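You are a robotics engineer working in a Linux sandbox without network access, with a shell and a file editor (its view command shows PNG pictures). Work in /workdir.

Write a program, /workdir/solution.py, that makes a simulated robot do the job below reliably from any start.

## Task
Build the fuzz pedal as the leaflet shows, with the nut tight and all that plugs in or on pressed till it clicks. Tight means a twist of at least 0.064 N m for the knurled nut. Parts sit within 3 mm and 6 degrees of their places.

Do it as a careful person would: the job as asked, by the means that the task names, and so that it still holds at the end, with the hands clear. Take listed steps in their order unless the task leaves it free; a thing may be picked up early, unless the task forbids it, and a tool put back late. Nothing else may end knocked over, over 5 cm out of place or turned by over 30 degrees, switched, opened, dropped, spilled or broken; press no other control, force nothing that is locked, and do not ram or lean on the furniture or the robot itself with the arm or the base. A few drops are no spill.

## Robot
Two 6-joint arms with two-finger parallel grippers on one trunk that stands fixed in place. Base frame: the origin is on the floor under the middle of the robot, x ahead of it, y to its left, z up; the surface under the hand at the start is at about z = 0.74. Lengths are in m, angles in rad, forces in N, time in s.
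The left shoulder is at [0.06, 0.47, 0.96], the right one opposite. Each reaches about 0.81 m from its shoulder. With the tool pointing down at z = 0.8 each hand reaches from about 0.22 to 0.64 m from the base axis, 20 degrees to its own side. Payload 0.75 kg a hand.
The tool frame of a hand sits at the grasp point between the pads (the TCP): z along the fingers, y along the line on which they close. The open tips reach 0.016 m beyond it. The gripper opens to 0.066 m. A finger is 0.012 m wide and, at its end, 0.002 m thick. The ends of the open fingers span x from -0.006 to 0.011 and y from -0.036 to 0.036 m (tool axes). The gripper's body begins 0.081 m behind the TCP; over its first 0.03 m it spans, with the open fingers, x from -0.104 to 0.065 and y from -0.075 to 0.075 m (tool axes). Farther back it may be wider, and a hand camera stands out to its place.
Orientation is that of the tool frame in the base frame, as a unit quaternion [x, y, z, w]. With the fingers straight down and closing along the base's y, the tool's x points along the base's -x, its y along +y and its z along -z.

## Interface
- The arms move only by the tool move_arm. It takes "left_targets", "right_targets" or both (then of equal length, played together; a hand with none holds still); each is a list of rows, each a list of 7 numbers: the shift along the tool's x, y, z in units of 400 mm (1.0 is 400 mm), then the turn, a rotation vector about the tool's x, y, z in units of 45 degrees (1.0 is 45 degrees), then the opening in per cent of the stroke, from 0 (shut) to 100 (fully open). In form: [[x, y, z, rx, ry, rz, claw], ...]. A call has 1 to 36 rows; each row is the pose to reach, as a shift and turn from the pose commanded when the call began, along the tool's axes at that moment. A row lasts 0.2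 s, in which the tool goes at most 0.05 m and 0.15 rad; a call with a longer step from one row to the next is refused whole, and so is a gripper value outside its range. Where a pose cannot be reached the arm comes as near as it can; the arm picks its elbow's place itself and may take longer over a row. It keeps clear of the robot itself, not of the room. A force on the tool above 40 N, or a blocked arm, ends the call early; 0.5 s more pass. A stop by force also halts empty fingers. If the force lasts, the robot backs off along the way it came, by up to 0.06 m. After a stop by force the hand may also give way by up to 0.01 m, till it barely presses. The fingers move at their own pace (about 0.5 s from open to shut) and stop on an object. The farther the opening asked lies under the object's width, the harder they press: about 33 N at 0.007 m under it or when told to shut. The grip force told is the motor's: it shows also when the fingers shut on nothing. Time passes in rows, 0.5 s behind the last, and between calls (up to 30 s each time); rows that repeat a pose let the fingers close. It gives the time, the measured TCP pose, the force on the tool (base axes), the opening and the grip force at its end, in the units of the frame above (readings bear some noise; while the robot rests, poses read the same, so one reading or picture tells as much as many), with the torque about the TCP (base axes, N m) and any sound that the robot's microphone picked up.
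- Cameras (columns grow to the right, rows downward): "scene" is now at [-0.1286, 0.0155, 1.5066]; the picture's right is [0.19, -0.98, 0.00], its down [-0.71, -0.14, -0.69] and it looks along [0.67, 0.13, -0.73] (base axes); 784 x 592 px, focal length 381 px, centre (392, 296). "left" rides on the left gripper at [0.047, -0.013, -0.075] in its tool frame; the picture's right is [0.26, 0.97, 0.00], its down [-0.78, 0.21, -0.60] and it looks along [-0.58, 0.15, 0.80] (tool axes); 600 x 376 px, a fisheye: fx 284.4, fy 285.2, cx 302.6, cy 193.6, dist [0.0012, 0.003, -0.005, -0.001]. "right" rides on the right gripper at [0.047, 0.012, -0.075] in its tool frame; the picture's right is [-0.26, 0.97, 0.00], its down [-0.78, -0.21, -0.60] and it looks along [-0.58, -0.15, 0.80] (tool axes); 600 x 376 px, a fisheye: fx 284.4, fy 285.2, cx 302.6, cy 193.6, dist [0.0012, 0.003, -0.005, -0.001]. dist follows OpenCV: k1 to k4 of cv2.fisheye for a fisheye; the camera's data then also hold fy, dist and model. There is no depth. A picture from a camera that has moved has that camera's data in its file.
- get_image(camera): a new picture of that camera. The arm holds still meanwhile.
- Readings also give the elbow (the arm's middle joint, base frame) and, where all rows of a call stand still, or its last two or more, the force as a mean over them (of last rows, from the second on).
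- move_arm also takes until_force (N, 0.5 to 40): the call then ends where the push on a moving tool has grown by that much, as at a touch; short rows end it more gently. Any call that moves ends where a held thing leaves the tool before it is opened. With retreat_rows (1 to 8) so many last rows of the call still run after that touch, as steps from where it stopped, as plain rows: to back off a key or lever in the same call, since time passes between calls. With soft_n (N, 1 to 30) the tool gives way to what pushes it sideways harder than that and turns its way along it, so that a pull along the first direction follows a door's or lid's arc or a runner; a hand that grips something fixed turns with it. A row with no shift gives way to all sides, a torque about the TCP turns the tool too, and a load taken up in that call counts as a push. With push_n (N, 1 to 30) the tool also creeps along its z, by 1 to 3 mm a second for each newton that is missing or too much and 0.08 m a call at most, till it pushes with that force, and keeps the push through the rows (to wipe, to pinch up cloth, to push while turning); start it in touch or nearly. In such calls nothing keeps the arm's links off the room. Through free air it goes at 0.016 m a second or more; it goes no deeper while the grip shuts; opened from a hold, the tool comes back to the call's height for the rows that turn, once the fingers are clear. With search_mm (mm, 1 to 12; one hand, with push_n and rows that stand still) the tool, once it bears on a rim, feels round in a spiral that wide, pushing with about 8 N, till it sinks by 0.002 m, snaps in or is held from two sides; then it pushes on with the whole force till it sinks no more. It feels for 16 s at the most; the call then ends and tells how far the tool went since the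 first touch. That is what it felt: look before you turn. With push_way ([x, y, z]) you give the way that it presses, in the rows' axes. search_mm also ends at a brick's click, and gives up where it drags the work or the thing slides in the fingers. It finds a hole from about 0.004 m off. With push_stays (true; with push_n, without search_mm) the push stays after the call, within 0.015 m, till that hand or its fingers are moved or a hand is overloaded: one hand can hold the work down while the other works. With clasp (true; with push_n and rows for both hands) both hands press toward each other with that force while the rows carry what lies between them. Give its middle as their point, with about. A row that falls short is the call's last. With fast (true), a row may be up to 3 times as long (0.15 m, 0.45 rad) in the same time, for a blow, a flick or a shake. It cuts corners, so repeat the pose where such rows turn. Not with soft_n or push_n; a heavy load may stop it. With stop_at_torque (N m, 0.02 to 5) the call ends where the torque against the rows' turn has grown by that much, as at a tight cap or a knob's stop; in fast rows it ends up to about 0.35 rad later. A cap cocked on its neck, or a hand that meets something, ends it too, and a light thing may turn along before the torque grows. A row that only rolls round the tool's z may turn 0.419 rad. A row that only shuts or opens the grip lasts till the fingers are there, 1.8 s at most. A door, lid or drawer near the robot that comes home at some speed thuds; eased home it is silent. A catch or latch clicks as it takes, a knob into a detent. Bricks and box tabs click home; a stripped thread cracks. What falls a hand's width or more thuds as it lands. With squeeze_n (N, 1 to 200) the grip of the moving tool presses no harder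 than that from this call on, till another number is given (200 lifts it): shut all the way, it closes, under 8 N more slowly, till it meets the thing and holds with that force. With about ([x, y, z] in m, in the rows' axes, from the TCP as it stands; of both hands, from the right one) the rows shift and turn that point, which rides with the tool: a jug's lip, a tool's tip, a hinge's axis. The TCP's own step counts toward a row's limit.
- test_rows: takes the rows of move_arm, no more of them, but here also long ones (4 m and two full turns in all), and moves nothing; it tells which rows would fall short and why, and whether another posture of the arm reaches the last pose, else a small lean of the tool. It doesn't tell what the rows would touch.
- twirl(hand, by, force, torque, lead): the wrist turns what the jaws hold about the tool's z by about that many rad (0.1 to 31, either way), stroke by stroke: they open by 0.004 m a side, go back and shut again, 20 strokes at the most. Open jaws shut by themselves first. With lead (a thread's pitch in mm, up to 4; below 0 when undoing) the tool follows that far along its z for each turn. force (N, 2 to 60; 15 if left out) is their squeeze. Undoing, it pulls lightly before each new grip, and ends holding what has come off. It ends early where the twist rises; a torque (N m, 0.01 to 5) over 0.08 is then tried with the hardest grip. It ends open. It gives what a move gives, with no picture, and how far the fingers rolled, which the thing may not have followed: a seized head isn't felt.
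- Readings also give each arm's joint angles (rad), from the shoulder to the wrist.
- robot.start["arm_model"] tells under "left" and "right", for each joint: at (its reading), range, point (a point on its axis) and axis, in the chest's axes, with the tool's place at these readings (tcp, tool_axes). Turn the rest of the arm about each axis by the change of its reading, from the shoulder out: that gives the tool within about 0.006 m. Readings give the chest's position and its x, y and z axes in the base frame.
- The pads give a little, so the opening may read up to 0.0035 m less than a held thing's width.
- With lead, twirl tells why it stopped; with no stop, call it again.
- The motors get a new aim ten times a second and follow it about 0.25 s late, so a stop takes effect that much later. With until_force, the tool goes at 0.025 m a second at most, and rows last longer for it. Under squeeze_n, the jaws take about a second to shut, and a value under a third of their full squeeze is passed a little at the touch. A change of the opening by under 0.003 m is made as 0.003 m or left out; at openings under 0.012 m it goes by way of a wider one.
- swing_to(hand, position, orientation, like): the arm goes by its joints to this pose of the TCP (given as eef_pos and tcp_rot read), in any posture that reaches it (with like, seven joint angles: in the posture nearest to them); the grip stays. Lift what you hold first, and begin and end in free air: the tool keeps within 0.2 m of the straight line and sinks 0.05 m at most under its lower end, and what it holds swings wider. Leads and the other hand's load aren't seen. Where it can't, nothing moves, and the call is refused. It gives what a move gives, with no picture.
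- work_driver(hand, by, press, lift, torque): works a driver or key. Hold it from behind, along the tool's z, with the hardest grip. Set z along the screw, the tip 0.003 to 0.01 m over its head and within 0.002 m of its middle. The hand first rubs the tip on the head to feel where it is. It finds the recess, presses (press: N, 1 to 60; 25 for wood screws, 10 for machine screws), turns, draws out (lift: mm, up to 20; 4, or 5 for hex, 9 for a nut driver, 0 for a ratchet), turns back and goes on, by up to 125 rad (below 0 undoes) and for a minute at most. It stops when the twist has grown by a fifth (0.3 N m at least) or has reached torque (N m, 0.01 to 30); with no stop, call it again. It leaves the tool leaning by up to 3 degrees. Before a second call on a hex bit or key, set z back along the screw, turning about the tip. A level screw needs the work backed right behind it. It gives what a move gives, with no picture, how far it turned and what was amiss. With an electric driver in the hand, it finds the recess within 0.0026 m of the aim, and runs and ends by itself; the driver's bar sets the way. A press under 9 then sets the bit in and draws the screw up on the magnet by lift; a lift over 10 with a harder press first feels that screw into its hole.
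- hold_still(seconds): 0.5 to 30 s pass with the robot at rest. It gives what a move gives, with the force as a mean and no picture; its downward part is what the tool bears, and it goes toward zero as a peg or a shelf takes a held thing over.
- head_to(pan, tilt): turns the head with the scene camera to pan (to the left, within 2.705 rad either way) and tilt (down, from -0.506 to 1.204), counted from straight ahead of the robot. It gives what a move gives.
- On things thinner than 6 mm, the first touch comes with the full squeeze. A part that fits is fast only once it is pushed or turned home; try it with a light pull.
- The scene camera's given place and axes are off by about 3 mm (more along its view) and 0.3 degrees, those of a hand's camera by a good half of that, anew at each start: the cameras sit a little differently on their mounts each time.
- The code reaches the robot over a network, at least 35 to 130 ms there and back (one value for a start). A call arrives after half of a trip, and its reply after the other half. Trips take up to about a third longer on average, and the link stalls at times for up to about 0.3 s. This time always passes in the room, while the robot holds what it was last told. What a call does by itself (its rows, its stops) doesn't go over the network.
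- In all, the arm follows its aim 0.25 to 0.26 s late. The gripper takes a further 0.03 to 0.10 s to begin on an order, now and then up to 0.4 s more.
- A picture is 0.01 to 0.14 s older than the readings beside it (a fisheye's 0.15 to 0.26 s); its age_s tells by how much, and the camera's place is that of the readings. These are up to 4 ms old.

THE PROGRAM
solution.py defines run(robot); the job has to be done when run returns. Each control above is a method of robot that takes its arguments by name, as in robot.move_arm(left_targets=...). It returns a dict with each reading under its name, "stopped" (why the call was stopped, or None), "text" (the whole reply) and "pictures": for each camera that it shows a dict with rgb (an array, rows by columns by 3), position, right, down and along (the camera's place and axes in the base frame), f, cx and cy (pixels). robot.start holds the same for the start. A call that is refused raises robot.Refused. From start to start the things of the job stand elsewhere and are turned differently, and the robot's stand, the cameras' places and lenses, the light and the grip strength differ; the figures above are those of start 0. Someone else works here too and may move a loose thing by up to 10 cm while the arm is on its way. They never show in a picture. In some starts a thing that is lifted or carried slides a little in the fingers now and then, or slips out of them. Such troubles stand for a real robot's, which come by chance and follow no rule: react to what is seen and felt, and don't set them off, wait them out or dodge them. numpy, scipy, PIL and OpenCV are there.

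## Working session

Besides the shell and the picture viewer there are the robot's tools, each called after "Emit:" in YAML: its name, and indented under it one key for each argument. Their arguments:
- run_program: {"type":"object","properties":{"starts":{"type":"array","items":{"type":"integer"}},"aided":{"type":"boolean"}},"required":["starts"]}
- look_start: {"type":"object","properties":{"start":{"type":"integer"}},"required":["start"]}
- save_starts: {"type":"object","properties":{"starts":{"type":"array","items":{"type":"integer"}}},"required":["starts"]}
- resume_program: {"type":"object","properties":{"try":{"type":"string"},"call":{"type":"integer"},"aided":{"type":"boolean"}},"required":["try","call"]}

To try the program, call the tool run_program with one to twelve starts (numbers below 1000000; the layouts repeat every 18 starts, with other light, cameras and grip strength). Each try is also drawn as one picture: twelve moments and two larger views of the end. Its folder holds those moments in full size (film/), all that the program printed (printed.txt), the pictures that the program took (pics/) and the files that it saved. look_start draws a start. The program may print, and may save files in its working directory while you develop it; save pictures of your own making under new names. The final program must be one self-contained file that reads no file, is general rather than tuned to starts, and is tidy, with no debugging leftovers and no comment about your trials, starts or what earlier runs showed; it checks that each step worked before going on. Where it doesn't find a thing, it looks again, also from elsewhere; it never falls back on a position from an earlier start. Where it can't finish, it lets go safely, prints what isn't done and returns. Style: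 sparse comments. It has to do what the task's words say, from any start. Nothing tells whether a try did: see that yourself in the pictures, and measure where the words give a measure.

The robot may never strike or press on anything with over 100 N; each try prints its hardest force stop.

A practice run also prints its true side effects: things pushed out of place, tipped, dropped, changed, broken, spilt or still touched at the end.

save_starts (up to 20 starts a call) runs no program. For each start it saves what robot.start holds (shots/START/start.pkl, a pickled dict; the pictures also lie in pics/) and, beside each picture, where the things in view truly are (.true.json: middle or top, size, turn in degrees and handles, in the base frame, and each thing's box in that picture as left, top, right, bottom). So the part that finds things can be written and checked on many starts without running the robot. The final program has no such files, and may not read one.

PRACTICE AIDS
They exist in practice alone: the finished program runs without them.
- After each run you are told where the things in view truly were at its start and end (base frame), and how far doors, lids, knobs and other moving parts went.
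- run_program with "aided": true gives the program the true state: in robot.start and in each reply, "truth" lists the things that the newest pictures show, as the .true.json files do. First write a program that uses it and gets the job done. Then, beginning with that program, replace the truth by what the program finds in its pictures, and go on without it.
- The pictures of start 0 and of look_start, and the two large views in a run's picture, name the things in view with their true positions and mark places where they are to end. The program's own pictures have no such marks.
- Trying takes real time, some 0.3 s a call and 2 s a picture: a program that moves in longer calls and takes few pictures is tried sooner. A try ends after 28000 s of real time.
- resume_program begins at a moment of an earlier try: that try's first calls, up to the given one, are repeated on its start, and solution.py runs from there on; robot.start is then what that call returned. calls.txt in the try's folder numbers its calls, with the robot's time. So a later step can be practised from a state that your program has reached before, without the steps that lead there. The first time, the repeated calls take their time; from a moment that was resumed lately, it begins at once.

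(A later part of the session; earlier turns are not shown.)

View /workdir/pics/ends.png

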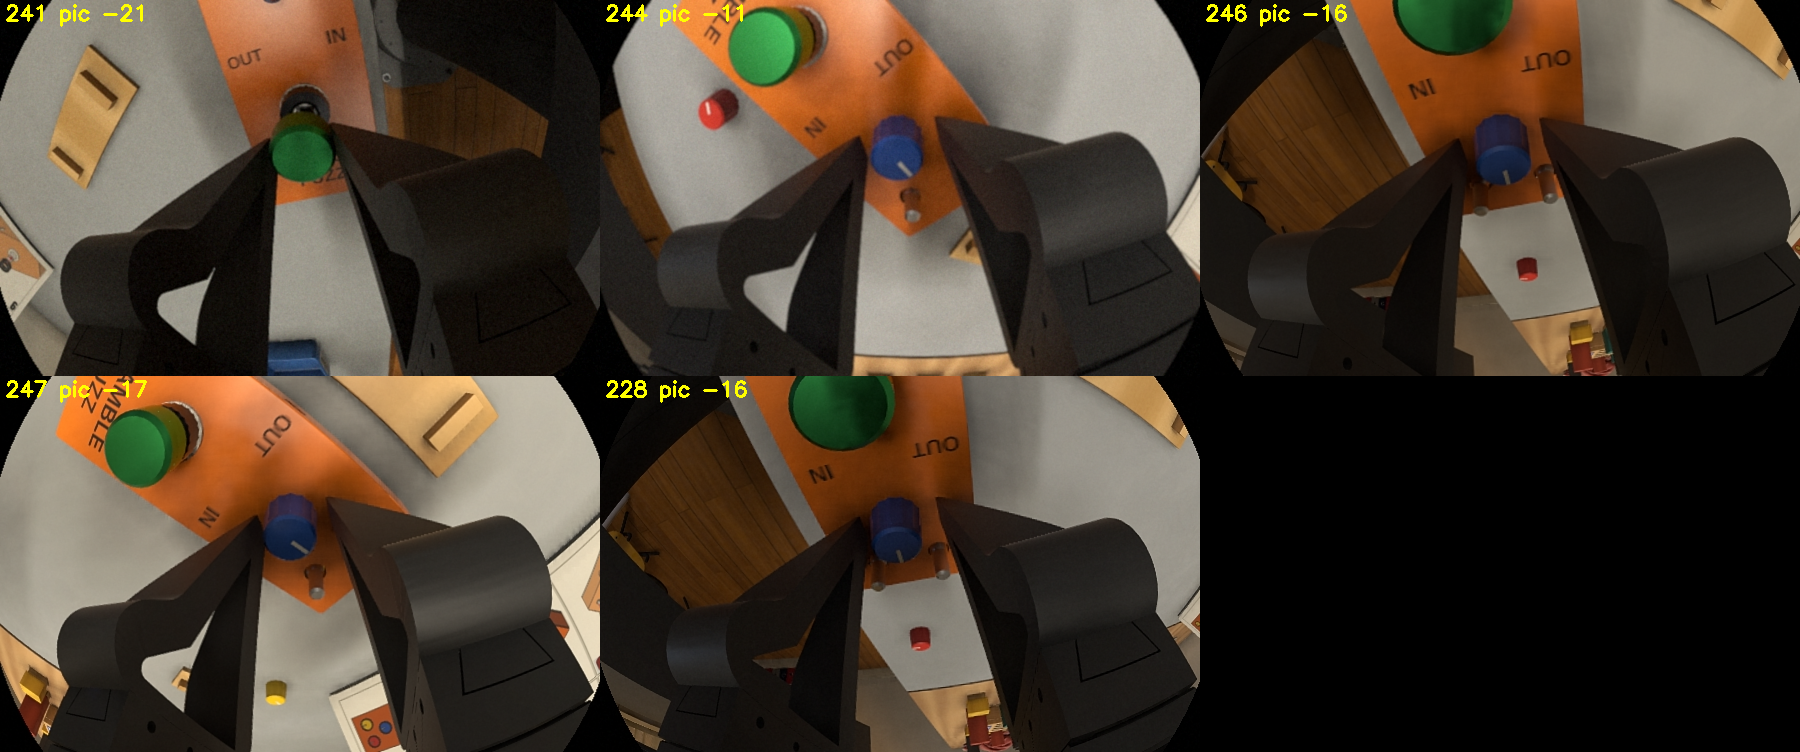

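Emit:
run_program:
  starts: [252,253,254,255,256,257,258,259,260,261,262,263]

```text
start 252: the program ran to its end; ended at 1579 s after 927 calls; force stops 0; side effects: none; picture: runs/087_start252/film.png
truly, at the start (base frame, m): pedal base middle [0.441, 0.007, 0.75], turned -79.0 degrees; pedal cover middle [0.431, -0.1, 0.755], turned -86.0 degrees; switch washer middle [0.564, -0.158, 0.754], turned -86.0 degrees; circuit board middle [0.467, 0.1, 0.756], turned -98.0 degrees; pedal battery middle [0.597, 0.282, 0.748], turned -66.0 degrees; transistor middle [0.325, 0.175, 0.745], turned 33.0 degrees; white jack socket middle [0.444, 0.162, 0.747], turned -116.0 degrees; black jack socket middle [0.609, 0.182, 0.747], turned -76.0 degrees; red potentiometer middle [0.49, 0.297, 0.748], turned 168.0 degrees; yellow potentiometer middle [0.601, 0.013, 0.748], turned -77.0 degrees; blue potentiometer middle [0.442, 0.202, 0.748], turned 172.0 degrees; foot switch middle [0.288, 0.092, 0.748], turned 58.0 degrees; knurled nut middle [0.436, -0.19, 0.744], turned -104.0 degrees; red knob middle [0.567, -0.034, 0.748], turned 116.0 degrees; yellow knob middle [0.386, -0.247, 0.748], turned 43.0 degrees; blue knob middle [0.378, -0.186, 0.748], turned 32.0 degrees
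truly, at the end (base frame, m): pedal base middle [0.338, 0.073, 0.75], turned 164.0 degrees; pedal cover middle [0.337, 0.073, 0.76], turned 164.0 degrees; switch washer middle [0.344, 0.094, 0.776], turned -45.0 degrees; knurled nut middle [0.344, 0.094, 0.782], turned 141.0 degrees; red knob middle [0.336, 0.017, 0.785], turned 164.0 degrees; yellow knob middle [0.31, 0.025, 0.785], turned 166.0 degrees; blue knob middle [0.329, 0.044, 0.785], turned 163.0 degrees; switch topper middle [0.344, 0.094, 0.797], turned -99.0 degrees; thumb nut middle [0.424, 0.652, 0.906], turned -90.0 degrees; black block middle [0.409, -0.413, 0.795], turned -90.0 degrees; red block middle [0.337, -0.485, 0.783], turned -86.0 degrees; teal block middle [0.409, -0.485, 0.77], turned -94.0 degrees; yellow block middle [0.337, -0.413, 0.758], turned -89.0 degrees; red block middle [0.481, -0.413, 0.783], turned -92.0 degrees; scrap tray middle [0.377, 0.492, 0.755], turned -90.0 degrees; guard cage middle [0.424, 0.72, 0.857], turned -90.0 degrees
Trouble with fitting the transistor 2: the transistor 2 is not where it was
Trouble with fitting the blue pot: the blue pot does not go home

start 253: the program ran to its end; ended at 1620 s after 925 calls; force stops 0; side effects: none; picture: runs/087_start253/film.png
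truly, at the start (base frame, m): pedal base middle [0.369, -0.064, 0.75], turned -90.0 degrees; pedal cover middle [0.392, -0.198, 0.755], turned -90.0 degrees; switch washer middle [0.466, -0.275, 0.754], turned -110.0 degrees; circuit board middle [0.406, 0.058, 0.756], turned -73.0 degrees; pedal battery middle [0.333, 0.248, 0.748], turned -78.0 degrees; transistor middle [0.3, 0.181, 0.745], turned 29.0 degrees; transistor middle [0.249, -0.018, 0.745], turned -103.0 degrees; white jack socket middle [0.241, 0.078, 0.747], turned -86.0 degrees; black jack socket middle [0.499, -0.073, 0.747], turned 12.0 degrees; red potentiometer middle [0.431, 0.159, 0.748], turned 116.0 degrees; yellow potentiometer middle [0.572, 0.145, 0.748], turned 90.0 degrees; blue potentiometer middle [0.475, 0.24, 0.748], turned 72.0 degrees; foot switch middle [0.54, -0.125, 0.748], turned -112.0 degrees; knurled nut middle [0.529, 0.062, 0.744], turned 125.0 degrees; red knob middle [0.404, -0.264, 0.748], turned -80.0 degrees; yellow knob middle [0.557, -0.187, 0.748], turned 92.0 degrees
truly, at the end (base frame, m): pedal base middle [0.365, -0.06, 0.75], turned -92.0 degrees; pedal cover middle [0.366, -0.06, 0.76], turned -92.0 degrees; switch washer middle [0.344, -0.058, 0.776], turned 57.0 degrees; black jack socket middle [0.371, -0.076, 0.764], turned -92.0 degrees; red potentiometer middle [0.42, -0.049, 0.773], turned -3.0 degrees; yellow potentiometer middle [0.419, -0.076, 0.773], turned 176.0 degrees; blue potentiometer middle [0.395, -0.061, 0.773], turned -3.0 degrees; foot switch middle [0.343, -0.059, 0.777], turned 178.0 degrees; knurled nut middle [0.343, -0.059, 0.782], turned 153.0 degrees; red knob middle [0.42, -0.049, 0.785], turned -93.0 degrees; yellow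 knob middle [0.419, -0.076, 0.785], turned -92.0 degrees; blue knob middle [0.395, -0.061, 0.785], turned -92.0 degrees; switch topper middle [0.343, -0.059, 0.797], turned -36.0 degrees; thumb nut middle [0.374, 0.552, 0.906], turned -90.0 degrees; guard cage middle [0.374, 0.62, 0.857], turned -90.0 degrees; thumb nut middle [0.374, 0.688, 0.906], turned -90.0 degrees
Trouble with fitting the black jack: the black jack is not in the fingers

start 254: the program ran to its end; ended at 1621 s after 949 calls; force stops 0; side effects: none; picture: runs/087_start254/film.png
truly, at the start (base frame, m): pedal base middle [0.41, 0.088, 0.75], turned -97.0 degrees; pedal cover middle [0.442, 0.002, 0.755], turned -90.0 degrees; switch washer middle [0.517, -0.076, 0.754], turned -85.0 degrees; circuit board middle [0.442, 0.218, 0.756], turned -90.0 degrees; pedal battery middle [0.295, 0.263, 0.748], turned 41.0 degrees; transistor middle [0.649, 0.382, 0.745], turned -173.0 degrees; transistor middle [0.481, 0.151, 0.745], turned 4.0 degrees; white jack socket middle [0.523, 0.165, 0.747], turned 28.0 degrees; black jack socket middle [0.562, 0.289, 0.747], turned 143.0 degrees; red potentiometer middle [0.53, 0.107, 0.748], turned 93.0 degrees; yellow potentiometer middle [0.333, 0.191, 0.748], turned -122.0 degrees; blue potentiometer middle [0.575, 0.236, 0.748], turned 140.0 degrees; foot switch middle [0.273, 0.123, 0.748], turned -126.0 degrees; red knob middle [0.399, -0.09, 0.748], turned -148.0 degrees; yellow knob middle [0.584, -0.048, 0.748], turned 79.0 degrees; blue knob middle [0.358, -0.141, 0.748], turned -2.0 degrees
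truly, at the end (base frame, m): pedal base middle [0.32, 0.056, 0.75], turned -25.0 degrees; pedal cover middle [0.32, 0.056, 0.76], turned -25.0 degrees; switch washer middle [0.311, 0.036, 0.776], turned -26.0 degrees; knurled nut middle [0.311, 0.036, 0.782], turned 40.0 degrees; red knob middle [0.331, 0.111, 0.785], turned -26.0 degrees; yellow knob middle [0.355, 0.1, 0.785], turned -27.0 degrees; blue knob middle [0.333, 0.084, 0.785], turned -24.0 degrees; switch topper middle [0.311, 0.036, 0.797], turned 11.0 degrees; red block middle [0.337, -0.385, 0.783], turned -86.0 degrees; teal block middle [0.409, -0.385, 0.77], turned -94.0 degrees; black block middle [0.409, -0.313, 0.795], turned -90.0 degrees; diffuser board middle [0.454, -0.54, 0.762], turned -90.0 degrees; thumb nut middle [0.424, 0.752, 0.906], turned -90.0 degrees; blown valve middle [0.517, 0.571, 0.786], turned -90.0 degrees; scrap tray middle [0.377, 0.592, 0.755], turned -90.0 degrees; yellow block middle [0.337, -0.313, 0.758], turned -89.0 degrees
Trouble with fitting the switch: the switch is not where it was
Trouble with fitting the red knob: the red knob is not where it was

start 255: the program ran to its end; ended at 1554 s after 933 calls; force stops 0; side effects: none; picture: runs/087_start255/film.png
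truly, at the start (base frame, m): pedal base middle [0.354, -0.371, 0.75], turned -85.0 degrees; pedal cover middle [0.442, -0.117, 0.755], turned 133.0 degrees; switch washer middle [0.566, -0.172, 0.754], turned -71.0 degrees; circuit board middle [0.505, 0.053, 0.756], turned -94.0 degrees; pedal battery middle [0.392, 0.145, 0.748], turned 130.0 degrees; transistor middle [0.34, -0.127, 0.745], turned 99.0 degrees; white jack socket middle [0.363, 0.044, 0.747], turned 169.0 degrees; black jack socket middle [0.385, 0.232, 0.747], turned 30.0 degrees; red potentiometer middle [0.468, 0.168, 0.748], turned -31.0 degrees; yellow potentiometer middle [0.292, 0.158, 0.748], turned -163.0 degrees; blue potentiometer middle [0.292, -0.12, 0.748], turned -71.0 degrees; foot switch middle [0.53, 0.183, 0.748], turned 77.0 degrees; knurled nut middle [0.532, -0.354, 0.744], turned 118.0 degrees; red knob middle [0.464, -0.351, 0.748], turned -158.0 degrees; yellow knob middle [0.53, -0.259, 0.748], turned -102.0 degrees; blue knob middle [0.296, -0.034, 0.748], turned -179.0 degrees
truly, at the end (base frame, m): pedal base middle [0.312, 0.063, 0.75], turned 179.0 degrees; pedal cover middle [0.312, 0.064, 0.76], turned 179.0 degrees; switch washer middle [0.312, 0.085, 0.776], turned -25.0 degrees; red potentiometer middle [0.324, 0.009, 0.773], turned 89.0 degrees; yellow potentiometer middle [0.297, 0.01, 0.773], turned 90.0 degrees; blue potentiometer middle [0.311, 0.033, 0.773], turned 89.0 degrees; knurled nut middle [0.312, 0.085, 0.782], turned -83.0 degrees; red knob middle [0.324, 0.009, 0.785], turned 180.0 degrees; yellow knob middle [0.297, 0.01, 0.785], turned 179.0 degrees; blue knob middle [0.311, 0.033, 0.785], turned 178.0 degrees; switch topper middle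 [0.312, 0.085, 0.797], turned -68.0 degrees; thumb nut middle [0.424, 0.552, 0.906], turned -90.0 degrees; guard cage middle [0.424, 0.62, 0.857], turned -90.0 degrees; valve shield middle [0.424, 0.62, 0.838], turned -90.0 degrees; black block middle [0.409, -0.513, 0.795], turned -90.0 degrees; red block middle [0.337, -0.585, 0.783], turned -86.0 degrees

start 256: the program ran to its end; ended at 1608 s after 951 calls; force stops 0; side effects: none; picture: runs/087_start256/film.png
truly, at the start (base frame, m): pedal base middle [0.444, -0.066, 0.75], turned -94.0 degrees; pedal cover middle [0.417, -0.171, 0.755], turned -89.0 degrees; switch washer middle [0.54, -0.268, 0.754], turned -100.0 degrees; circuit board middle [0.462, 0.056, 0.756], turned -85.0 degrees; pedal battery middle [0.605, -0.072, 0.748], turned 92.0 degrees; transistor middle [0.472, -0.006, 0.745], turned -82.0 degrees; transistor middle [0.592, 0.132, 0.745], turned -162.0 degrees; white jack socket middle [0.268, 0.071, 0.747], turned -168.0 degrees; black jack socket middle [0.459, 0.243, 0.747], turned 159.0 degrees; red potentiometer middle [0.297, -0.09, 0.748], turned 66.0 degrees; yellow potentiometer middle [0.493, 0.128, 0.748], turned -91.0 degrees; blue potentiometer middle [0.352, 0.189, 0.748], turned 126.0 degrees; foot switch middle [0.599, -0.142, 0.748], turned 2.0 degrees; knurled nut middle [0.296, -0.204, 0.744], turned 69.0 degrees; red knob middle [0.385, -0.284, 0.748], turned -82.0 degrees; yellow knob middle [0.433, -0.271, 0.748], turned -145.0 degrees
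truly, at the end (base frame, m): pedal base middle [0.34, -0.022, 0.75], turned -151.0 degrees; pedal cover middle [0.34, -0.022, 0.76], turned -151.0 degrees; switch washer middle [0.329, -0.002, 0.776], turned -122.0 degrees; circuit board middle [0.348, -0.035, 0.757], turned -151.0 degrees; pedal battery middle [0.314, 0.026, 0.757], turned -151.0 degrees; transistor middle [0.346, 0.006, 0.763], turned -152.0 degrees; transistor middle [0.313, -0.011, 0.763], turned -150.0 degrees; black jack socket middle [0.329, -0.035, 0.764], turned -152.0 degrees; red potentiometer middle [0.378, -0.063, 0.773], turned -152.0 degrees; knurled nut middle [0.33, -0.003, 0.782], turned 67.0 degrees; red knob middle [0.378, -0.063, 0.785], turned -152.0 degrees; yellow knob middle [0.354, -0.076, 0.785], turned -153.0 degrees; blue knob middle [0.355, -0.048, 0.785], turned -150.0 degrees; switch topper middle [0.33, -0.003, 0.797], turned 9.0 degrees; thumb nut middle [0.424, 0.552, 0.906], turned -90.0 degrees; guard cage middle [0.424, 0.62, 0.857], turned -90.0 degrees
Trouble with fitting the transistor 1: stopped in row 7 (right hand): the held thing left the tool; the commanded pose is now the measured one

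start 257: the program ran to its end; ended at 1666 s after 982 calls; force stops 0; side effects: none; picture: runs/087_start257/film.png
truly, at the start (base frame, m): pedal base middle [0.379, 0.014, 0.75], turned -95.0 degrees; pedal cover middle [0.445, -0.077, 0.755], turned -91.0 degrees; switch washer middle [0.438, -0.179, 0.754], turned -89.0 degrees; circuit board middle [0.544, 0.091, 0.756], turned -67.0 degrees; pedal battery middle [0.426, 0.26, 0.748], turned 15.0 degrees; transistor middle [0.322, 0.18, 0.745], turned -62.0 degrees; transistor middle [0.599, 0.198, 0.745], turned -103.0 degrees; white jack socket middle [0.379, 0.161, 0.747], turned -46.0 degrees; black jack socket middle [0.539, 0.164, 0.747], turned -26.0 degrees; red potentiometer middle [0.346, -0.068, 0.748], turned -90.0 degrees; yellow potentiometer middle [0.269, 0.165, 0.748], turned -26.0 degrees; blue potentiometer middle [0.455, 0.367, 0.748], turned -1.0 degrees; foot switch middle [0.416, 0.153, 0.748], turned 92.0 degrees; knurled nut middle [0.574, -0.143, 0.744], turned -28.0 degrees; red knob middle [0.548, 0.02, 0.748], turned -177.0 degrees; yellow knob middle [0.381, -0.144, 0.748], turned 34.0 degrees
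truly, at the end (base frame, m): pedal base middle [0.357, 0.073, 0.75], turned -137.0 degrees; pedal cover middle [0.357, 0.073, 0.76], turned -137.0 degrees; switch washer middle [0.343, 0.089, 0.776], turned 11.0 degrees; knurled nut middle [0.342, 0.089, 0.782], turned -35.0 degrees; red knob middle [0.404, 0.042, 0.785], turned -137.0 degrees; yellow knob middle [0.384, 0.024, 0.785], turned -136.0 degrees; blue knob middle [0.377, 0.051, 0.785], turned -138.0 degrees; switch topper middle [0.342, 0.089, 0.797], turned -133.0 degrees; thumb nut middle [0.424, 0.652, 0.906], turned -90.0 degrees; red block middle [0.337, -0.485, 0.783], turned -86.0 degrees; black block middle [0.409, -0.413, 0.795], turned -90.0 degrees; teal block middle [0.409, -0.485, 0.77], turned -94.0 degrees; yellow block middle [0.337, -0.413, 0.758], turned -89.0 degrees; red block middle [0.481, -0.413, 0.783], turned -92.0 degrees; scrap tray middle [0.377, 0.492, 0.755], turned -90.0 degrees; blown valve middle [0.517, 0.471, 0.786], turned -90.0 degrees
Trouble with fitting the transistor 2: the transistor 2 does not go home
Trouble with fitting the cap: the cap does not go home

start 258: the program ran to its end; ended at 1524 s after 926 calls; force stops 0; side effects: none; picture: runs/087_start258/film.png
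truly, at the start (base frame, m): pedal base middle [0.636, -0.188, 0.75], turned -180.0 degrees; pedal cover middle [0.579, -0.025, 0.755], turned -84.0 degrees; switch washer middle [0.554, -0.27, 0.754], turned -65.0 degrees; circuit board middle [0.529, 0.101, 0.756], turned -93.0 degrees; pedal battery middle [0.439, -0.08, 0.748], turned -71.0 degrees; transistor middle [0.44, 0.075, 0.745], turned -123.0 degrees; transistor middle [0.384, 0.252, 0.745], turned 56.0 degrees; white jack socket middle [0.437, 0.025, 0.747], turned 33.0 degrees; black jack socket middle [0.35, 0.031, 0.747], turned 53.0 degrees; red potentiometer middle [0.64, 0.053, 0.748], turned -13.0 degrees; yellow potentiometer middle [0.315, 0.199, 0.748], turned 81.0 degrees; blue potentiometer middle [0.35, 0.137, 0.748], turned 101.0 degrees; foot switch middle [0.575, 0.234, 0.748], turned -30.0 degrees; knurled nut middle [0.59, -0.328, 0.744], turned -137.0 degrees; red knob middle [0.373, -0.267, 0.748], turned -121.0 degrees; yellow knob middle [0.391, -0.214, 0.748], turned -141.0 degrees
truly, at the end (base frame, m): pedal base middle [0.333, -0.073, 0.75], turned 177.0 degrees; pedal cover middle [0.333, -0.073, 0.76], turned 177.0 degrees; switch washer middle [0.334, -0.052, 0.776], turned 148.0 degrees; circuit board middle [0.333, -0.089, 0.757], turned 177.0 degrees; pedal battery middle [0.336, -0.019, 0.757], turned 177.0 degrees; transistor middle [0.353, -0.052, 0.763], turned 86.0 degrees; transistor middle [0.316, -0.05, 0.763], turned 87.0 degrees; white jack socket middle [0.349, -0.08, 0.764], turned 177.0 degrees; black jack socket middle [0.317, -0.079, 0.764], turned 177.0 degrees; red potentiometer middle [0.344, -0.128, 0.773], turned 86.0 degrees; yellow potentiometer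 middle [0.317, -0.127, 0.773], turned -2.0 degrees; blue potentiometer middle [0.332, -0.103, 0.773], turned 87.0 degrees; foot switch middle [0.335, -0.051, 0.777], turned 87.0 degrees; knurled nut middle [0.335, -0.051, 0.782], turned 153.0 degrees; red knob middle [0.344, -0.128, 0.785], turned 176.0 degrees; yellow knob middle [0.317, -0.127, 0.785], turned 177.0 degrees
Trouble with fitting the red pot: the red pot needs another grasp

start 259: the program ran to its end; ended at 1654 s after 804 calls; force stops 0; side effects: none; picture: runs/087_start259/film.png
truly, at the start (base frame, m): pedal base middle [0.527, -0.155, 0.75], turned 91.0 degrees; pedal cover middle [0.357, -0.318, 0.755], turned -174.0 degrees; switch washer middle [0.602, -0.27, 0.754], turned -125.0 degrees; circuit board middle [0.478, -0.051, 0.756], turned -60.0 degrees; pedal battery middle [0.557, 0.059, 0.748], turned -82.0 degrees; transistor middle [0.616, -0.014, 0.745], turned 66.0 degrees; transistor middle [0.305, 0.074, 0.745], turned 136.0 degrees; white jack socket middle [0.381, -0.15, 0.747], turned -171.0 degrees; black jack socket middle [0.379, 0.108, 0.747], turned 40.0 degrees; red potentiometer middle [0.582, -0.072, 0.748], turned 47.0 degrees; yellow potentiometer middle [0.376, -0.023, 0.748], turned -106.0 degrees; blue potentiometer middle [0.686, 0.151, 0.748], turned -22.0 degrees; foot switch middle [0.535, 0.134, 0.748], turned -146.0 degrees; knurled nut middle [0.463, -0.336, 0.744], turned -46.0 degrees; red knob middle [0.427, -0.285, 0.748], turned 125.0 degrees; yellow knob middle [0.434, -0.382, 0.748], turned -13.0 degrees
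truly, at the end (base frame, m): pedal base middle [0.388, 0.048, 0.75], turned -61.0 degrees; pedal cover middle [0.388, 0.048, 0.76], turned -61.0 degrees; white jack socket middle [0.385, 0.065, 0.764], turned -61.0 degrees; red potentiometer middle [0.429, 0.086, 0.773], turned -151.0 degrees; yellow potentiometer middle [0.442, 0.062, 0.773], turned 29.0 degrees; blue potentiometer middle [0.414, 0.062, 0.773], turned -151.0 degrees; foot switch middle [0.369, 0.037, 0.777], turned 119.0 degrees; knurled nut middle [0.463, -0.336, 0.744], turned -46.0 degrees; red knob middle [0.427, -0.285, 0.748], turned 125.0 degrees; yellow knob middle [0.434, -0.382, 0.748], turned -13.0 degrees; blue knob middle [0.667, -0.306, 0.748], turned 104.0 degrees; switch topper middle [0.513, -0.267, 0.746], turned 3.0 degrees; thumb nut middle [0.474, 0.502, 0.906], turned -90.0 degrees; guard cage middle [0.474, 0.57, 0.857], turned -90.0 degrees; thumb nut middle [0.474, 0.638, 0.906], turned -90.0 degrees; valve shield middle [0.474, 0.57, 0.838], turned -90.0 degrees
Trouble with placing the base: the base is not where it was
Trouble with fitting the washer: the washer is not in the fingers
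Not done: the washer cannot be found. Still to do: fit the washer, fit the nut, fit the cap, fit the blue knob, fit the yellow knob, fit the red knob, tighten the nut.

start 260: the program ran to its end; ended at 1508 s after 902 calls; force stops 0; side effects: none; picture: runs/087_start260/film.png
truly, at the start (base frame, m): pedal base middle [0.429, -0.166, 0.75], turned 93.0 degrees; pedal cover middle [0.458, -0.442, 0.755], turned 81.0 degrees; switch washer middle [0.525, -0.248, 0.754], turned -68.0 degrees; circuit board middle [0.391, -0.085, 0.756], turned -92.0 degrees; pedal battery middle [0.294, 0.145, 0.748], turned 37.0 degrees; transistor middle [0.487, 0.118, 0.745], turned -163.0 degrees; transistor middle [0.373, 0.033, 0.745], turned 119.0 degrees; white jack socket middle [0.421, 0.156, 0.747], turned 137.0 degrees; black jack socket middle [0.253, 0.056, 0.747], turned -95.0 degrees; red potentiometer middle [0.376, 0.123, 0.748], turned 81.0 degrees; yellow potentiometer middle [0.479, -0.009, 0.748], turned 22.0 degrees; blue potentiometer middle [0.543, -0.132, 0.748], turned -129.0 degrees; foot switch middle [0.431, 0.045, 0.748], turned 96.0 degrees; knurled nut middle [0.369, -0.36, 0.744], turned 112.0 degrees; red knob middle [0.392, -0.312, 0.748], turned 56.0 degrees; yellow knob middle [0.606, -0.41, 0.748], turned 111.0 degrees
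truly, at the end (base frame, m): pedal base middle [0.302, 0.027, 0.75], turned -3.0 degrees; pedal cover middle [0.302, 0.027, 0.76], turned -4.0 degrees; switch washer middle [0.3, 0.005, 0.776], turned -125.0 degrees; red potentiometer middle [0.292, 0.082, 0.773], turned -94.0 degrees; yellow potentiometer middle [0.319, 0.08, 0.774], turned -94.0 degrees; blue potentiometer middle [0.304, 0.057, 0.773], turned -94.0 degrees; knurled nut middle [0.3, 0.005, 0.782], turned -133.0 degrees; red knob middle [0.292, 0.082, 0.785], turned -4.0 degrees; yellow knob middle [0.319, 0.08, 0.786], turned -5.0 degrees; blue knob middle [0.304, 0.057, 0.785], turned -5.0 degrees; switch topper middle [0.3, 0.005, 0.797], turned -179.0 degrees; thumb nut middle [0.374, 0.502, 0.906], turned -90.0 degrees; guard cage middle [0.374, 0.57, 0.857], turned -90.0 degrees; thumb nut middle [0.374, 0.638, 0.906], turned -90.0 degrees; valve shield middle [0.374, 0.57, 0.838], turned -90.0 degrees; black block middle [0.359, -0.563, 0.795], turned -90.0 degrees

start 261: the program ran to its end; ended at 1532 s after 937 calls; force stops 0; side effects: none; picture: runs/087_start261/film.png
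truly, at the start (base frame, m): pedal base middle [0.439, -0.051, 0.75], turned -20.0 degrees; pedal cover middle [0.312, -0.186, 0.755], turned 13.0 degrees; switch washer middle [0.531, -0.216, 0.754], turned -108.0 degrees; circuit board middle [0.473, 0.121, 0.756], turned -108.0 degrees; pedal battery middle [0.513, 0.208, 0.748], turned -96.0 degrees; transistor middle [0.325, 0.168, 0.745], turned -15.0 degrees; transistor middle [0.323, 0.057, 0.745], turned -142.0 degrees; white jack socket middle [0.297, 0.269, 0.747], turned 59.0 degrees; black jack socket middle [0.478, 0.282, 0.747], turned 77.0 degrees; red potentiometer middle [0.58, -0.113, 0.748], turned 82.0 degrees; yellow potentiometer middle [0.391, 0.202, 0.748], turned 154.0 degrees; blue potentiometer middle [0.443, 0.357, 0.748], turned -85.0 degrees; foot switch middle [0.567, 0.066, 0.748], turned -128.0 degrees; knurled nut middle [0.522, -0.05, 0.744], turned 97.0 degrees; red knob middle [0.399, -0.173, 0.748], turned 110.0 degrees; yellow knob middle [0.394, -0.243, 0.748], turned -1.0 degrees
truly, at the end (base frame, m): pedal base middle [0.372, -0.036, 0.75], turned 91.0 degrees; pedal cover middle [0.372, -0.036, 0.76], turned 91.0 degrees; switch washer middle [0.393, -0.035, 0.776], turned 122.0 degrees; circuit board middle [0.356, -0.036, 0.757], turned 91.0 degrees; pedal battery middle [0.426, -0.035, 0.757], turned 91.0 degrees; transistor middle [0.393, -0.017, 0.763], turned 1.0 degrees; white jack socket middle [0.366, -0.052, 0.764], turned 91.0 degrees; black jack socket middle [0.365, -0.02, 0.764], turned 90.0 degrees; foot switch middle [0.394, -0.036, 0.777], turned 90.0 degrees; knurled nut middle [0.394, -0.036, 0.782], turned 64.0 degrees; red knob middle [0.318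, -0.05, 0.785], turned 92.0 degrees; yellow knob middle [0.317, -0.023, 0.785], turned 90.0 degrees; blue knob middle [0.342, -0.036, 0.785], turned 91.0 degrees; switch topper middle [0.394, -0.036, 0.797], turned -116.0 degrees; thumb nut middle [0.424, 0.652, 0.906], turned -90.0 degrees; black block middle [0.409, -0.413, 0.795], turned -90.0 degrees
Trouble with fitting the cap: the cap sits badly in the fingers

start 262: the program ran to its end; ended at 1681 s after 975 calls; force stops 0; side effects: none; picture: runs/087_start262/film.png
truly, at the start (base frame, m): pedal base middle [0.392, -0.04, 0.75], turned -90.0 degrees; pedal cover middle [0.351, -0.206, 0.755], turned -176.0 degrees; switch washer middle [0.434, -0.156, 0.754], turned -111.0 degrees; circuit board middle [0.423, 0.036, 0.756], turned -86.0 degrees; pedal battery middle [0.427, 0.113, 0.748], turned 63.0 degrees; transistor middle [0.405, 0.175, 0.745], turned 64.0 degrees; transistor middle [0.306, 0.049, 0.745], turned -13.0 degrees; white jack socket middle [0.561, -0.074, 0.747], turned 174.0 degrees; black jack socket middle [0.531, 0.113, 0.747], turned 71.0 degrees; red potentiometer middle [0.27, 0.141, 0.748], turned 105.0 degrees; yellow potentiometer middle [0.504, -0.102, 0.748], turned -27.0 degrees; blue potentiometer middle [0.36, 0.183, 0.748], turned 95.0 degrees; foot switch middle [0.556, 0.259, 0.748], turned -46.0 degrees; knurled nut middle [0.58, -0.234, 0.744], turned 133.0 degrees; red knob middle [0.277, -0.063, 0.748], turned -2.0 degrees; yellow knob middle [0.507, -0.17, 0.748], turned -77.0 degrees
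truly, at the end (base frame, m): pedal base middle [0.349, -0.032, 0.75], turned -120.0 degrees; pedal cover middle [0.35, -0.033, 0.76], turned -120.0 degrees; switch washer middle [0.33, -0.021, 0.776], turned -60.0 degrees; circuit board middle [0.363, -0.04, 0.757], turned -119.0 degrees; pedal battery middle [0.302, -0.006, 0.757], turned -120.0 degrees; transistor middle [0.339, -0.006, 0.763], turned -121.0 degrees; transistor middle [0.321, -0.038, 0.763], turned 150.0 degrees; white jack socket middle [0.362, -0.021, 0.764], turned -119.0 degrees; black jack socket middle [0.347, -0.049, 0.764], turned -119.0 degrees; red potentiometer middle [0.403, -0.047, 0.773], turned -29.0 degrees; yellow potentiometer middle [0.39, -0.071, 0.773], turned -119.0 degrees; blue potentiometer middle [0.376, -0.047, 0.773], turned -29.0 degrees; foot switch middle [0.33, -0.022, 0.777], turned -120.0 degrees; knurled nut middle [0.33, -0.022, 0.782], turned 102.0 degrees; red knob middle [0.403, -0.047, 0.785], turned -119.0 degrees; yellow knob middle [0.39, -0.071, 0.785], turned -118.0 degrees

start 263: the program ran to its end; ended at 1693 s after 976 calls; force stops 0; side effects: none; picture: runs/087_start263/film.png
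truly, at the start (base frame, m): pedal base middle [0.444, 0.069, 0.75], turned 65.0 degrees; pedal cover middle [0.49, -0.043, 0.755], turned -92.0 degrees; switch washer middle [0.654, -0.074, 0.754], turned -96.0 degrees; circuit board middle [0.49, 0.185, 0.756], turned -94.0 degrees; pedal battery middle [0.359, -0.046, 0.748], turned -26.0 degrees; transistor middle [0.354, 0.279, 0.745], turned -67.0 degrees; transistor middle [0.536, 0.271, 0.745], turned -79.0 degrees; white jack socket middle [0.588, 0.248, 0.747], turned -34.0 degrees; black jack socket middle [0.648, 0.264, 0.747], turned -84.0 degrees; red potentiometer middle [0.603, 0.141, 0.748], turned 67.0 degrees; yellow potentiometer middle [0.569, 0.336, 0.748], turned 158.0 degrees; blue potentiometer middle [0.372, 0.232, 0.748], turned -127.0 degrees; foot switch middle [0.318, 0.184, 0.748], turned -169.0 degrees; knurled nut middle [0.645, 0.051, 0.744], turned -124.0 degrees; red knob middle [0.623, -0.235, 0.748], turned -59.0 degrees; yellow knob middle [0.596, -0.003, 0.748], turned -65.0 degrees
truly, at the end (base frame, m): pedal base middle [0.388, 0.093, 0.75], turned 92.0 degrees; pedal cover middle [0.388, 0.093, 0.76], turned 92.0 degrees; switch washer middle [0.41, 0.094, 0.776], turned -88.0 degrees; white jack socket middle [0.382, 0.077, 0.764], turned 92.0 degrees; red potentiometer middle [0.334, 0.078, 0.773], turned 1.0 degrees; knurled nut middle [0.41, 0.094, 0.782], turned -87.0 degrees; red knob middle [0.334, 0.078, 0.785], turned 90.0 degrees; yellow knob middle [0.334, 0.105, 0.785], turned 92.0 degrees; blue knob middle [0.358, 0.092, 0.785], turned 91.0 degrees; switch topper middle [0.41, 0.094, 0.797], turned -168.0 degrees; red block middle [0.387, -0.435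, 0.783], turned -86.0 degrees; thumb nut middle [0.474, 0.702, 0.906], turned -90.0 degrees; black block middle [0.459, -0.363, 0.795], turned -90.0 degrees; teal block middle [0.459, -0.435, 0.77], turned -94.0 degrees; yellow block middle [0.387, -0.363, 0.758], turned -89.0 degrees; scrap tray middle [0.427, 0.542, 0.755], turned -90.0 degrees
Trouble with fitting the white jack: the white jack sits badly in the fingers
```

```bash
cd /workdir; d=runs/087_start259; ls $d/pics | grep png | wc -l; ls $d/pics | grep png | tail -100 | tr '\n' ' '; echo; tail -n 230 $d/calls.txt | head -70 | tr '\n' ';'; cat $d/pics/$(ls $d/pics | grep json | tail -1)
```

```text
209
498_left.png 500_left.png 502_left.png 517_right.png 522_right.png 524_right.png 531_left.png 537_left.png 539_left.png 545_left.png 550_left.png 552_left.png 554_left.png 567_left.png 573_left.png 576_left.png 582_left.png 587_left.png 589_left.png 591_left.png 596_left.png 598_left.png 613_right.png 618_right.png 620_right.png 622_right.png 624_right.png 637_right.png 639_right.png 641_right.png 651_right.png 653_right.png 655_right.png 668_right.png 670_right.png 672_right.png 684_right.png 686_right.png 688_right.png 690_right.png 705_right.png 708_right.png 718_right.png 720_right.png 723_right.png 726_right.png 728_right.png 732_right.png 734_right.png 736_right.png 738_right.png 741_right.png 743_right.png 746_right.png 748_right.png 759_right.png 761_right.png 764_right.png 766_right.png 769_right.png 771_right.png 773_right.png 775_right.png 778_right.png 780_right.png 782_right.png 784_right.png 786_right.png 788_right.png 790_right.png 793_left.png 796_right.png 798_right.png 800_right.png 803_right.png 805_right.png 807_right.png 810_left.png 813_left.png 815_left.png 817_left.png 819_left.png 821_left.png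 823_left.png 826_left.png 828_left.png 830_left.png 832_left.png 834_left.png 836_left.png 838_left.png 841_right.png 843_right.png 846_right.png 849_right.png 852_right.png 855_right.png 857_right.png 859_right.png 861_right.png 
575 1041.7 s get_image;576 1043.2 s move_arm;577 1044.4 s move_arm;578 1045.7 s move_arm;579 1047.3 s move_arm;580 1048.7 s move_arm;581 1050.0 s move_arm;582 1051.4 s move_arm;583 1053.0 s move_arm;584 1054.2 s move_arm;585 1056.5 s move_arm;586 1058.6 s move_arm;587 1058.7 s get_image;588 1066.6 s move_arm;589 1066.7 s get_image;590 1070.8 s move_arm;591 1070.9 s get_image;592 1072.5 s move_arm;593 1073.7 s move_arm;594 1075.0 s move_arm;595 1076.8 s move_arm;596 1078.4 s move_arm;597 1080.1 s move_arm;598 1081.3 s move_arm;599 1083.2 s move_arm;600 1085.2 s move_arm;601 1085.3 s get_image;602 1093.1 s move_arm;603 1093.2 s get_image;604 1097.2 s move_arm;605 1097.3 s get_image;606 1098.9 s move_arm;607 1100.1 s move_arm;608 1101.4 s move_arm;609 1103.2 s move_arm;610 1104.8 s move_arm;611 1106.4 s move_arm;612 1108.1 s move_arm;613 1109.7 s move_arm;614 1110.9 s move_arm;615 1113.2 s move_arm;616 1115.2 s move_arm;617 1115.3 s get_image;618 1117.4 s move_arm;619 1117.5 s get_image;620 1121.4 s move_arm;621 1121.5 s get_image;622 1123.1 s move_arm;623 1124.3 s move_arm;624 1125.5 s move_arm;625 1127.2 s move_arm;626 1128.6 s move_arm;627 1130.0 s move_arm;628 1131.7 s move_arm;629 1133.3 s move_arm;630 1134.5 s move_arm;631 1136.8 s move_arm;632 1138.8 s move_arm;633 1139.0 s get_image;634 1141.2 s move_arm;635 1141.3 s get_image;636 1143.6 s move_arm;637 1143.7 s get_image;638 1147.7 s move_arm;639 1147.8 s get_image;640 1149.6 s move_arm;641 1150.8 s move_arm;642 1152.1 s move_arm;643 1153.9 s move_arm;644 1155.6 s move_arm;{"position": [0.5755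, -0.315, 0.8936], "right": [-0.6768, -0.6634, -0.3193], "down": [-0.7216, 0.512, 0.4659], "along": [-0.1455, 0.5457, -0.8252], "f": 284.4, "cx": 302.6, "cy": 193.6, "fy": 285.2, "dist": [0.0012, 0.003, -0.005, -0.001], "model": "fisheye", "age_s": 0.19}
```

View /workdir/runs/087_start259/film.png

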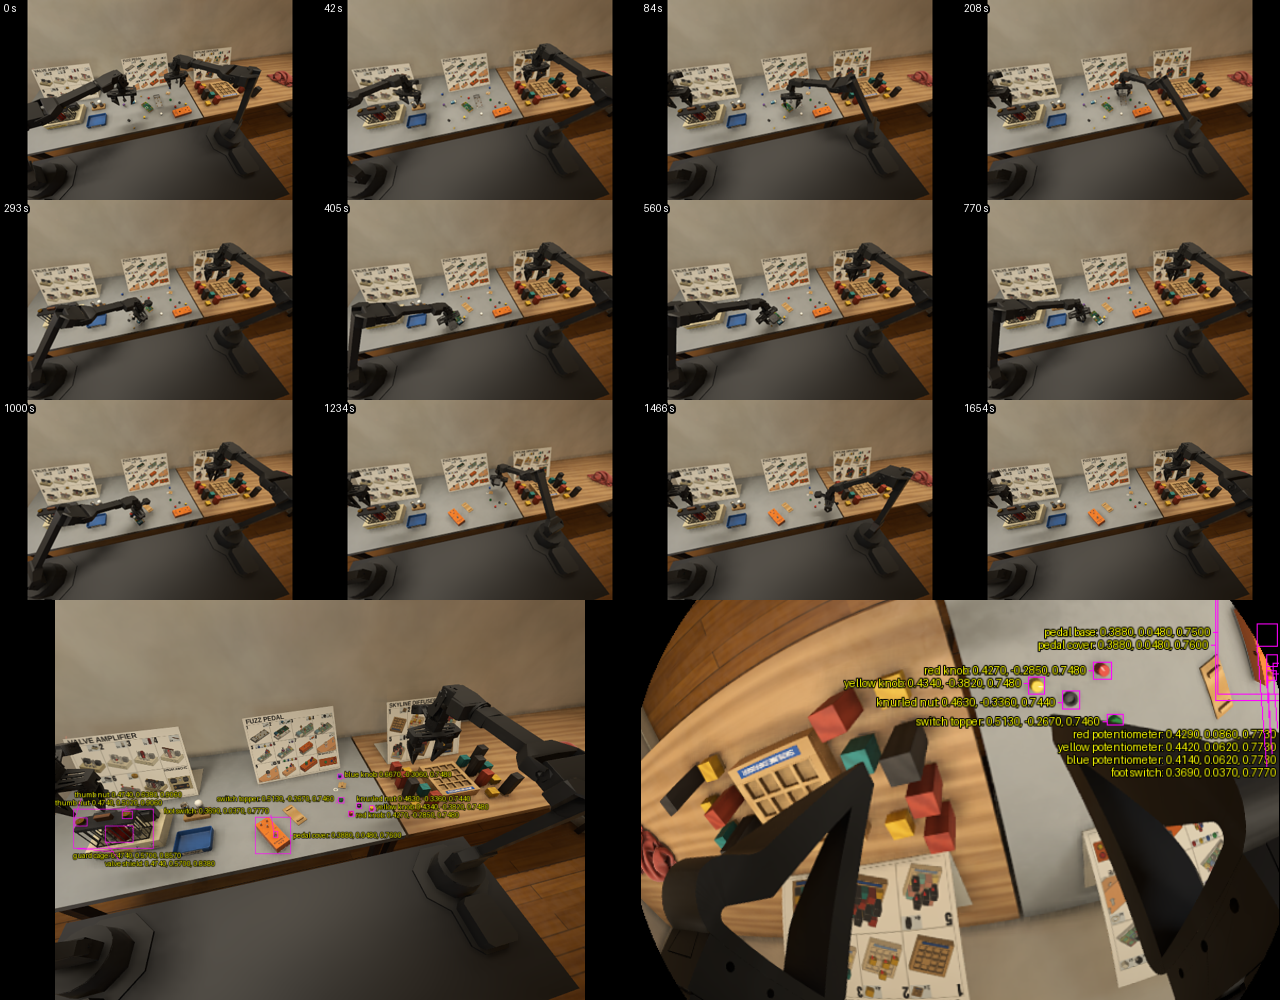

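```bash
cd /workdir; d=runs/087_start259; python3 - <<'EOF'
import cv2, numpy as np
d='runs/087_start259/pics/'
names=['690','705','708','718','720','723','726','728','732','734','736','738']
ims=[]
for n in names:
    im=cv2.imread(d+n+'_right.png'); cv2.putText(im,n,(5,20),0,0.7,(0,255,255),2); ims.append(im)
cv2.imwrite('pics/m.png',np.vstack([np.hstack(ims[i:i+3]) for i in range(0,12,3)]))
EOF
sed -n 660,720p $d/calls.txt | tr '\n' ';'
```

```text
660 1177.5 s move_arm;661 1178.5 s move_arm;662 1179.8 s move_arm;663 1181.0 s move_arm;664 1182.2 s move_arm;665 1189.3 s move_arm;666 1189.4 s get_image;667 1194.6 s move_arm;668 1194.7 s get_image;669 1200.9 s move_arm;670 1205.5 s move_arm;671 1205.6 s get_image;672 1212.5 s move_arm;673 1217.3 s move_arm;674 1217.5 s get_image;675 1222.4 s move_arm;676 1222.5 s get_image;677 1229.8 s move_arm;678 1234.4 s move_arm;679 1234.5 s get_image;680 1239.1 s move_arm;681 1239.3 s get_image;682 1259.4 s move_arm;683 1259.6 s get_image;684 1264.9 s move_arm;685 1265.0 s get_image;686 1271.1 s move_arm;687 1275.7 s move_arm;688 1275.8 s get_image;689 1280.8 s move_arm;690 1280.9 s get_image;691 1288.0 s move_arm;692 1292.7 s move_arm;693 1292.8 s get_image;694 1297.9 s move_arm;695 1298.0 s get_image;696 1317.5 s move_arm;697 1318.8 s move_arm;698 1320.0 s move_arm;699 1321.2 s move_arm;700 1322.5 s move_arm;701 1327.1 s move_arm;702 1328.0 s swing_to;703 1329.2 s move_arm;704 1332.2 s move_arm;705 1332.4 s get_image;706 1337.5 s move_arm;707 1337.6 s get_image;708 1343.3 s move_arm;709 1348.0 s move_arm;710 1348.1 s get_image;711 1352.1 s move_arm;712 1352.2 s get_image;713 1358.3 s move_arm;714 1363.0 s move_arm;715 1363.1 s get_image;716 1372.2 s move_arm;717 1372.4 s get_image;718 1378.8 s move_arm;719 1379.0 s get_image;720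 1383.8 s move_arm;
```

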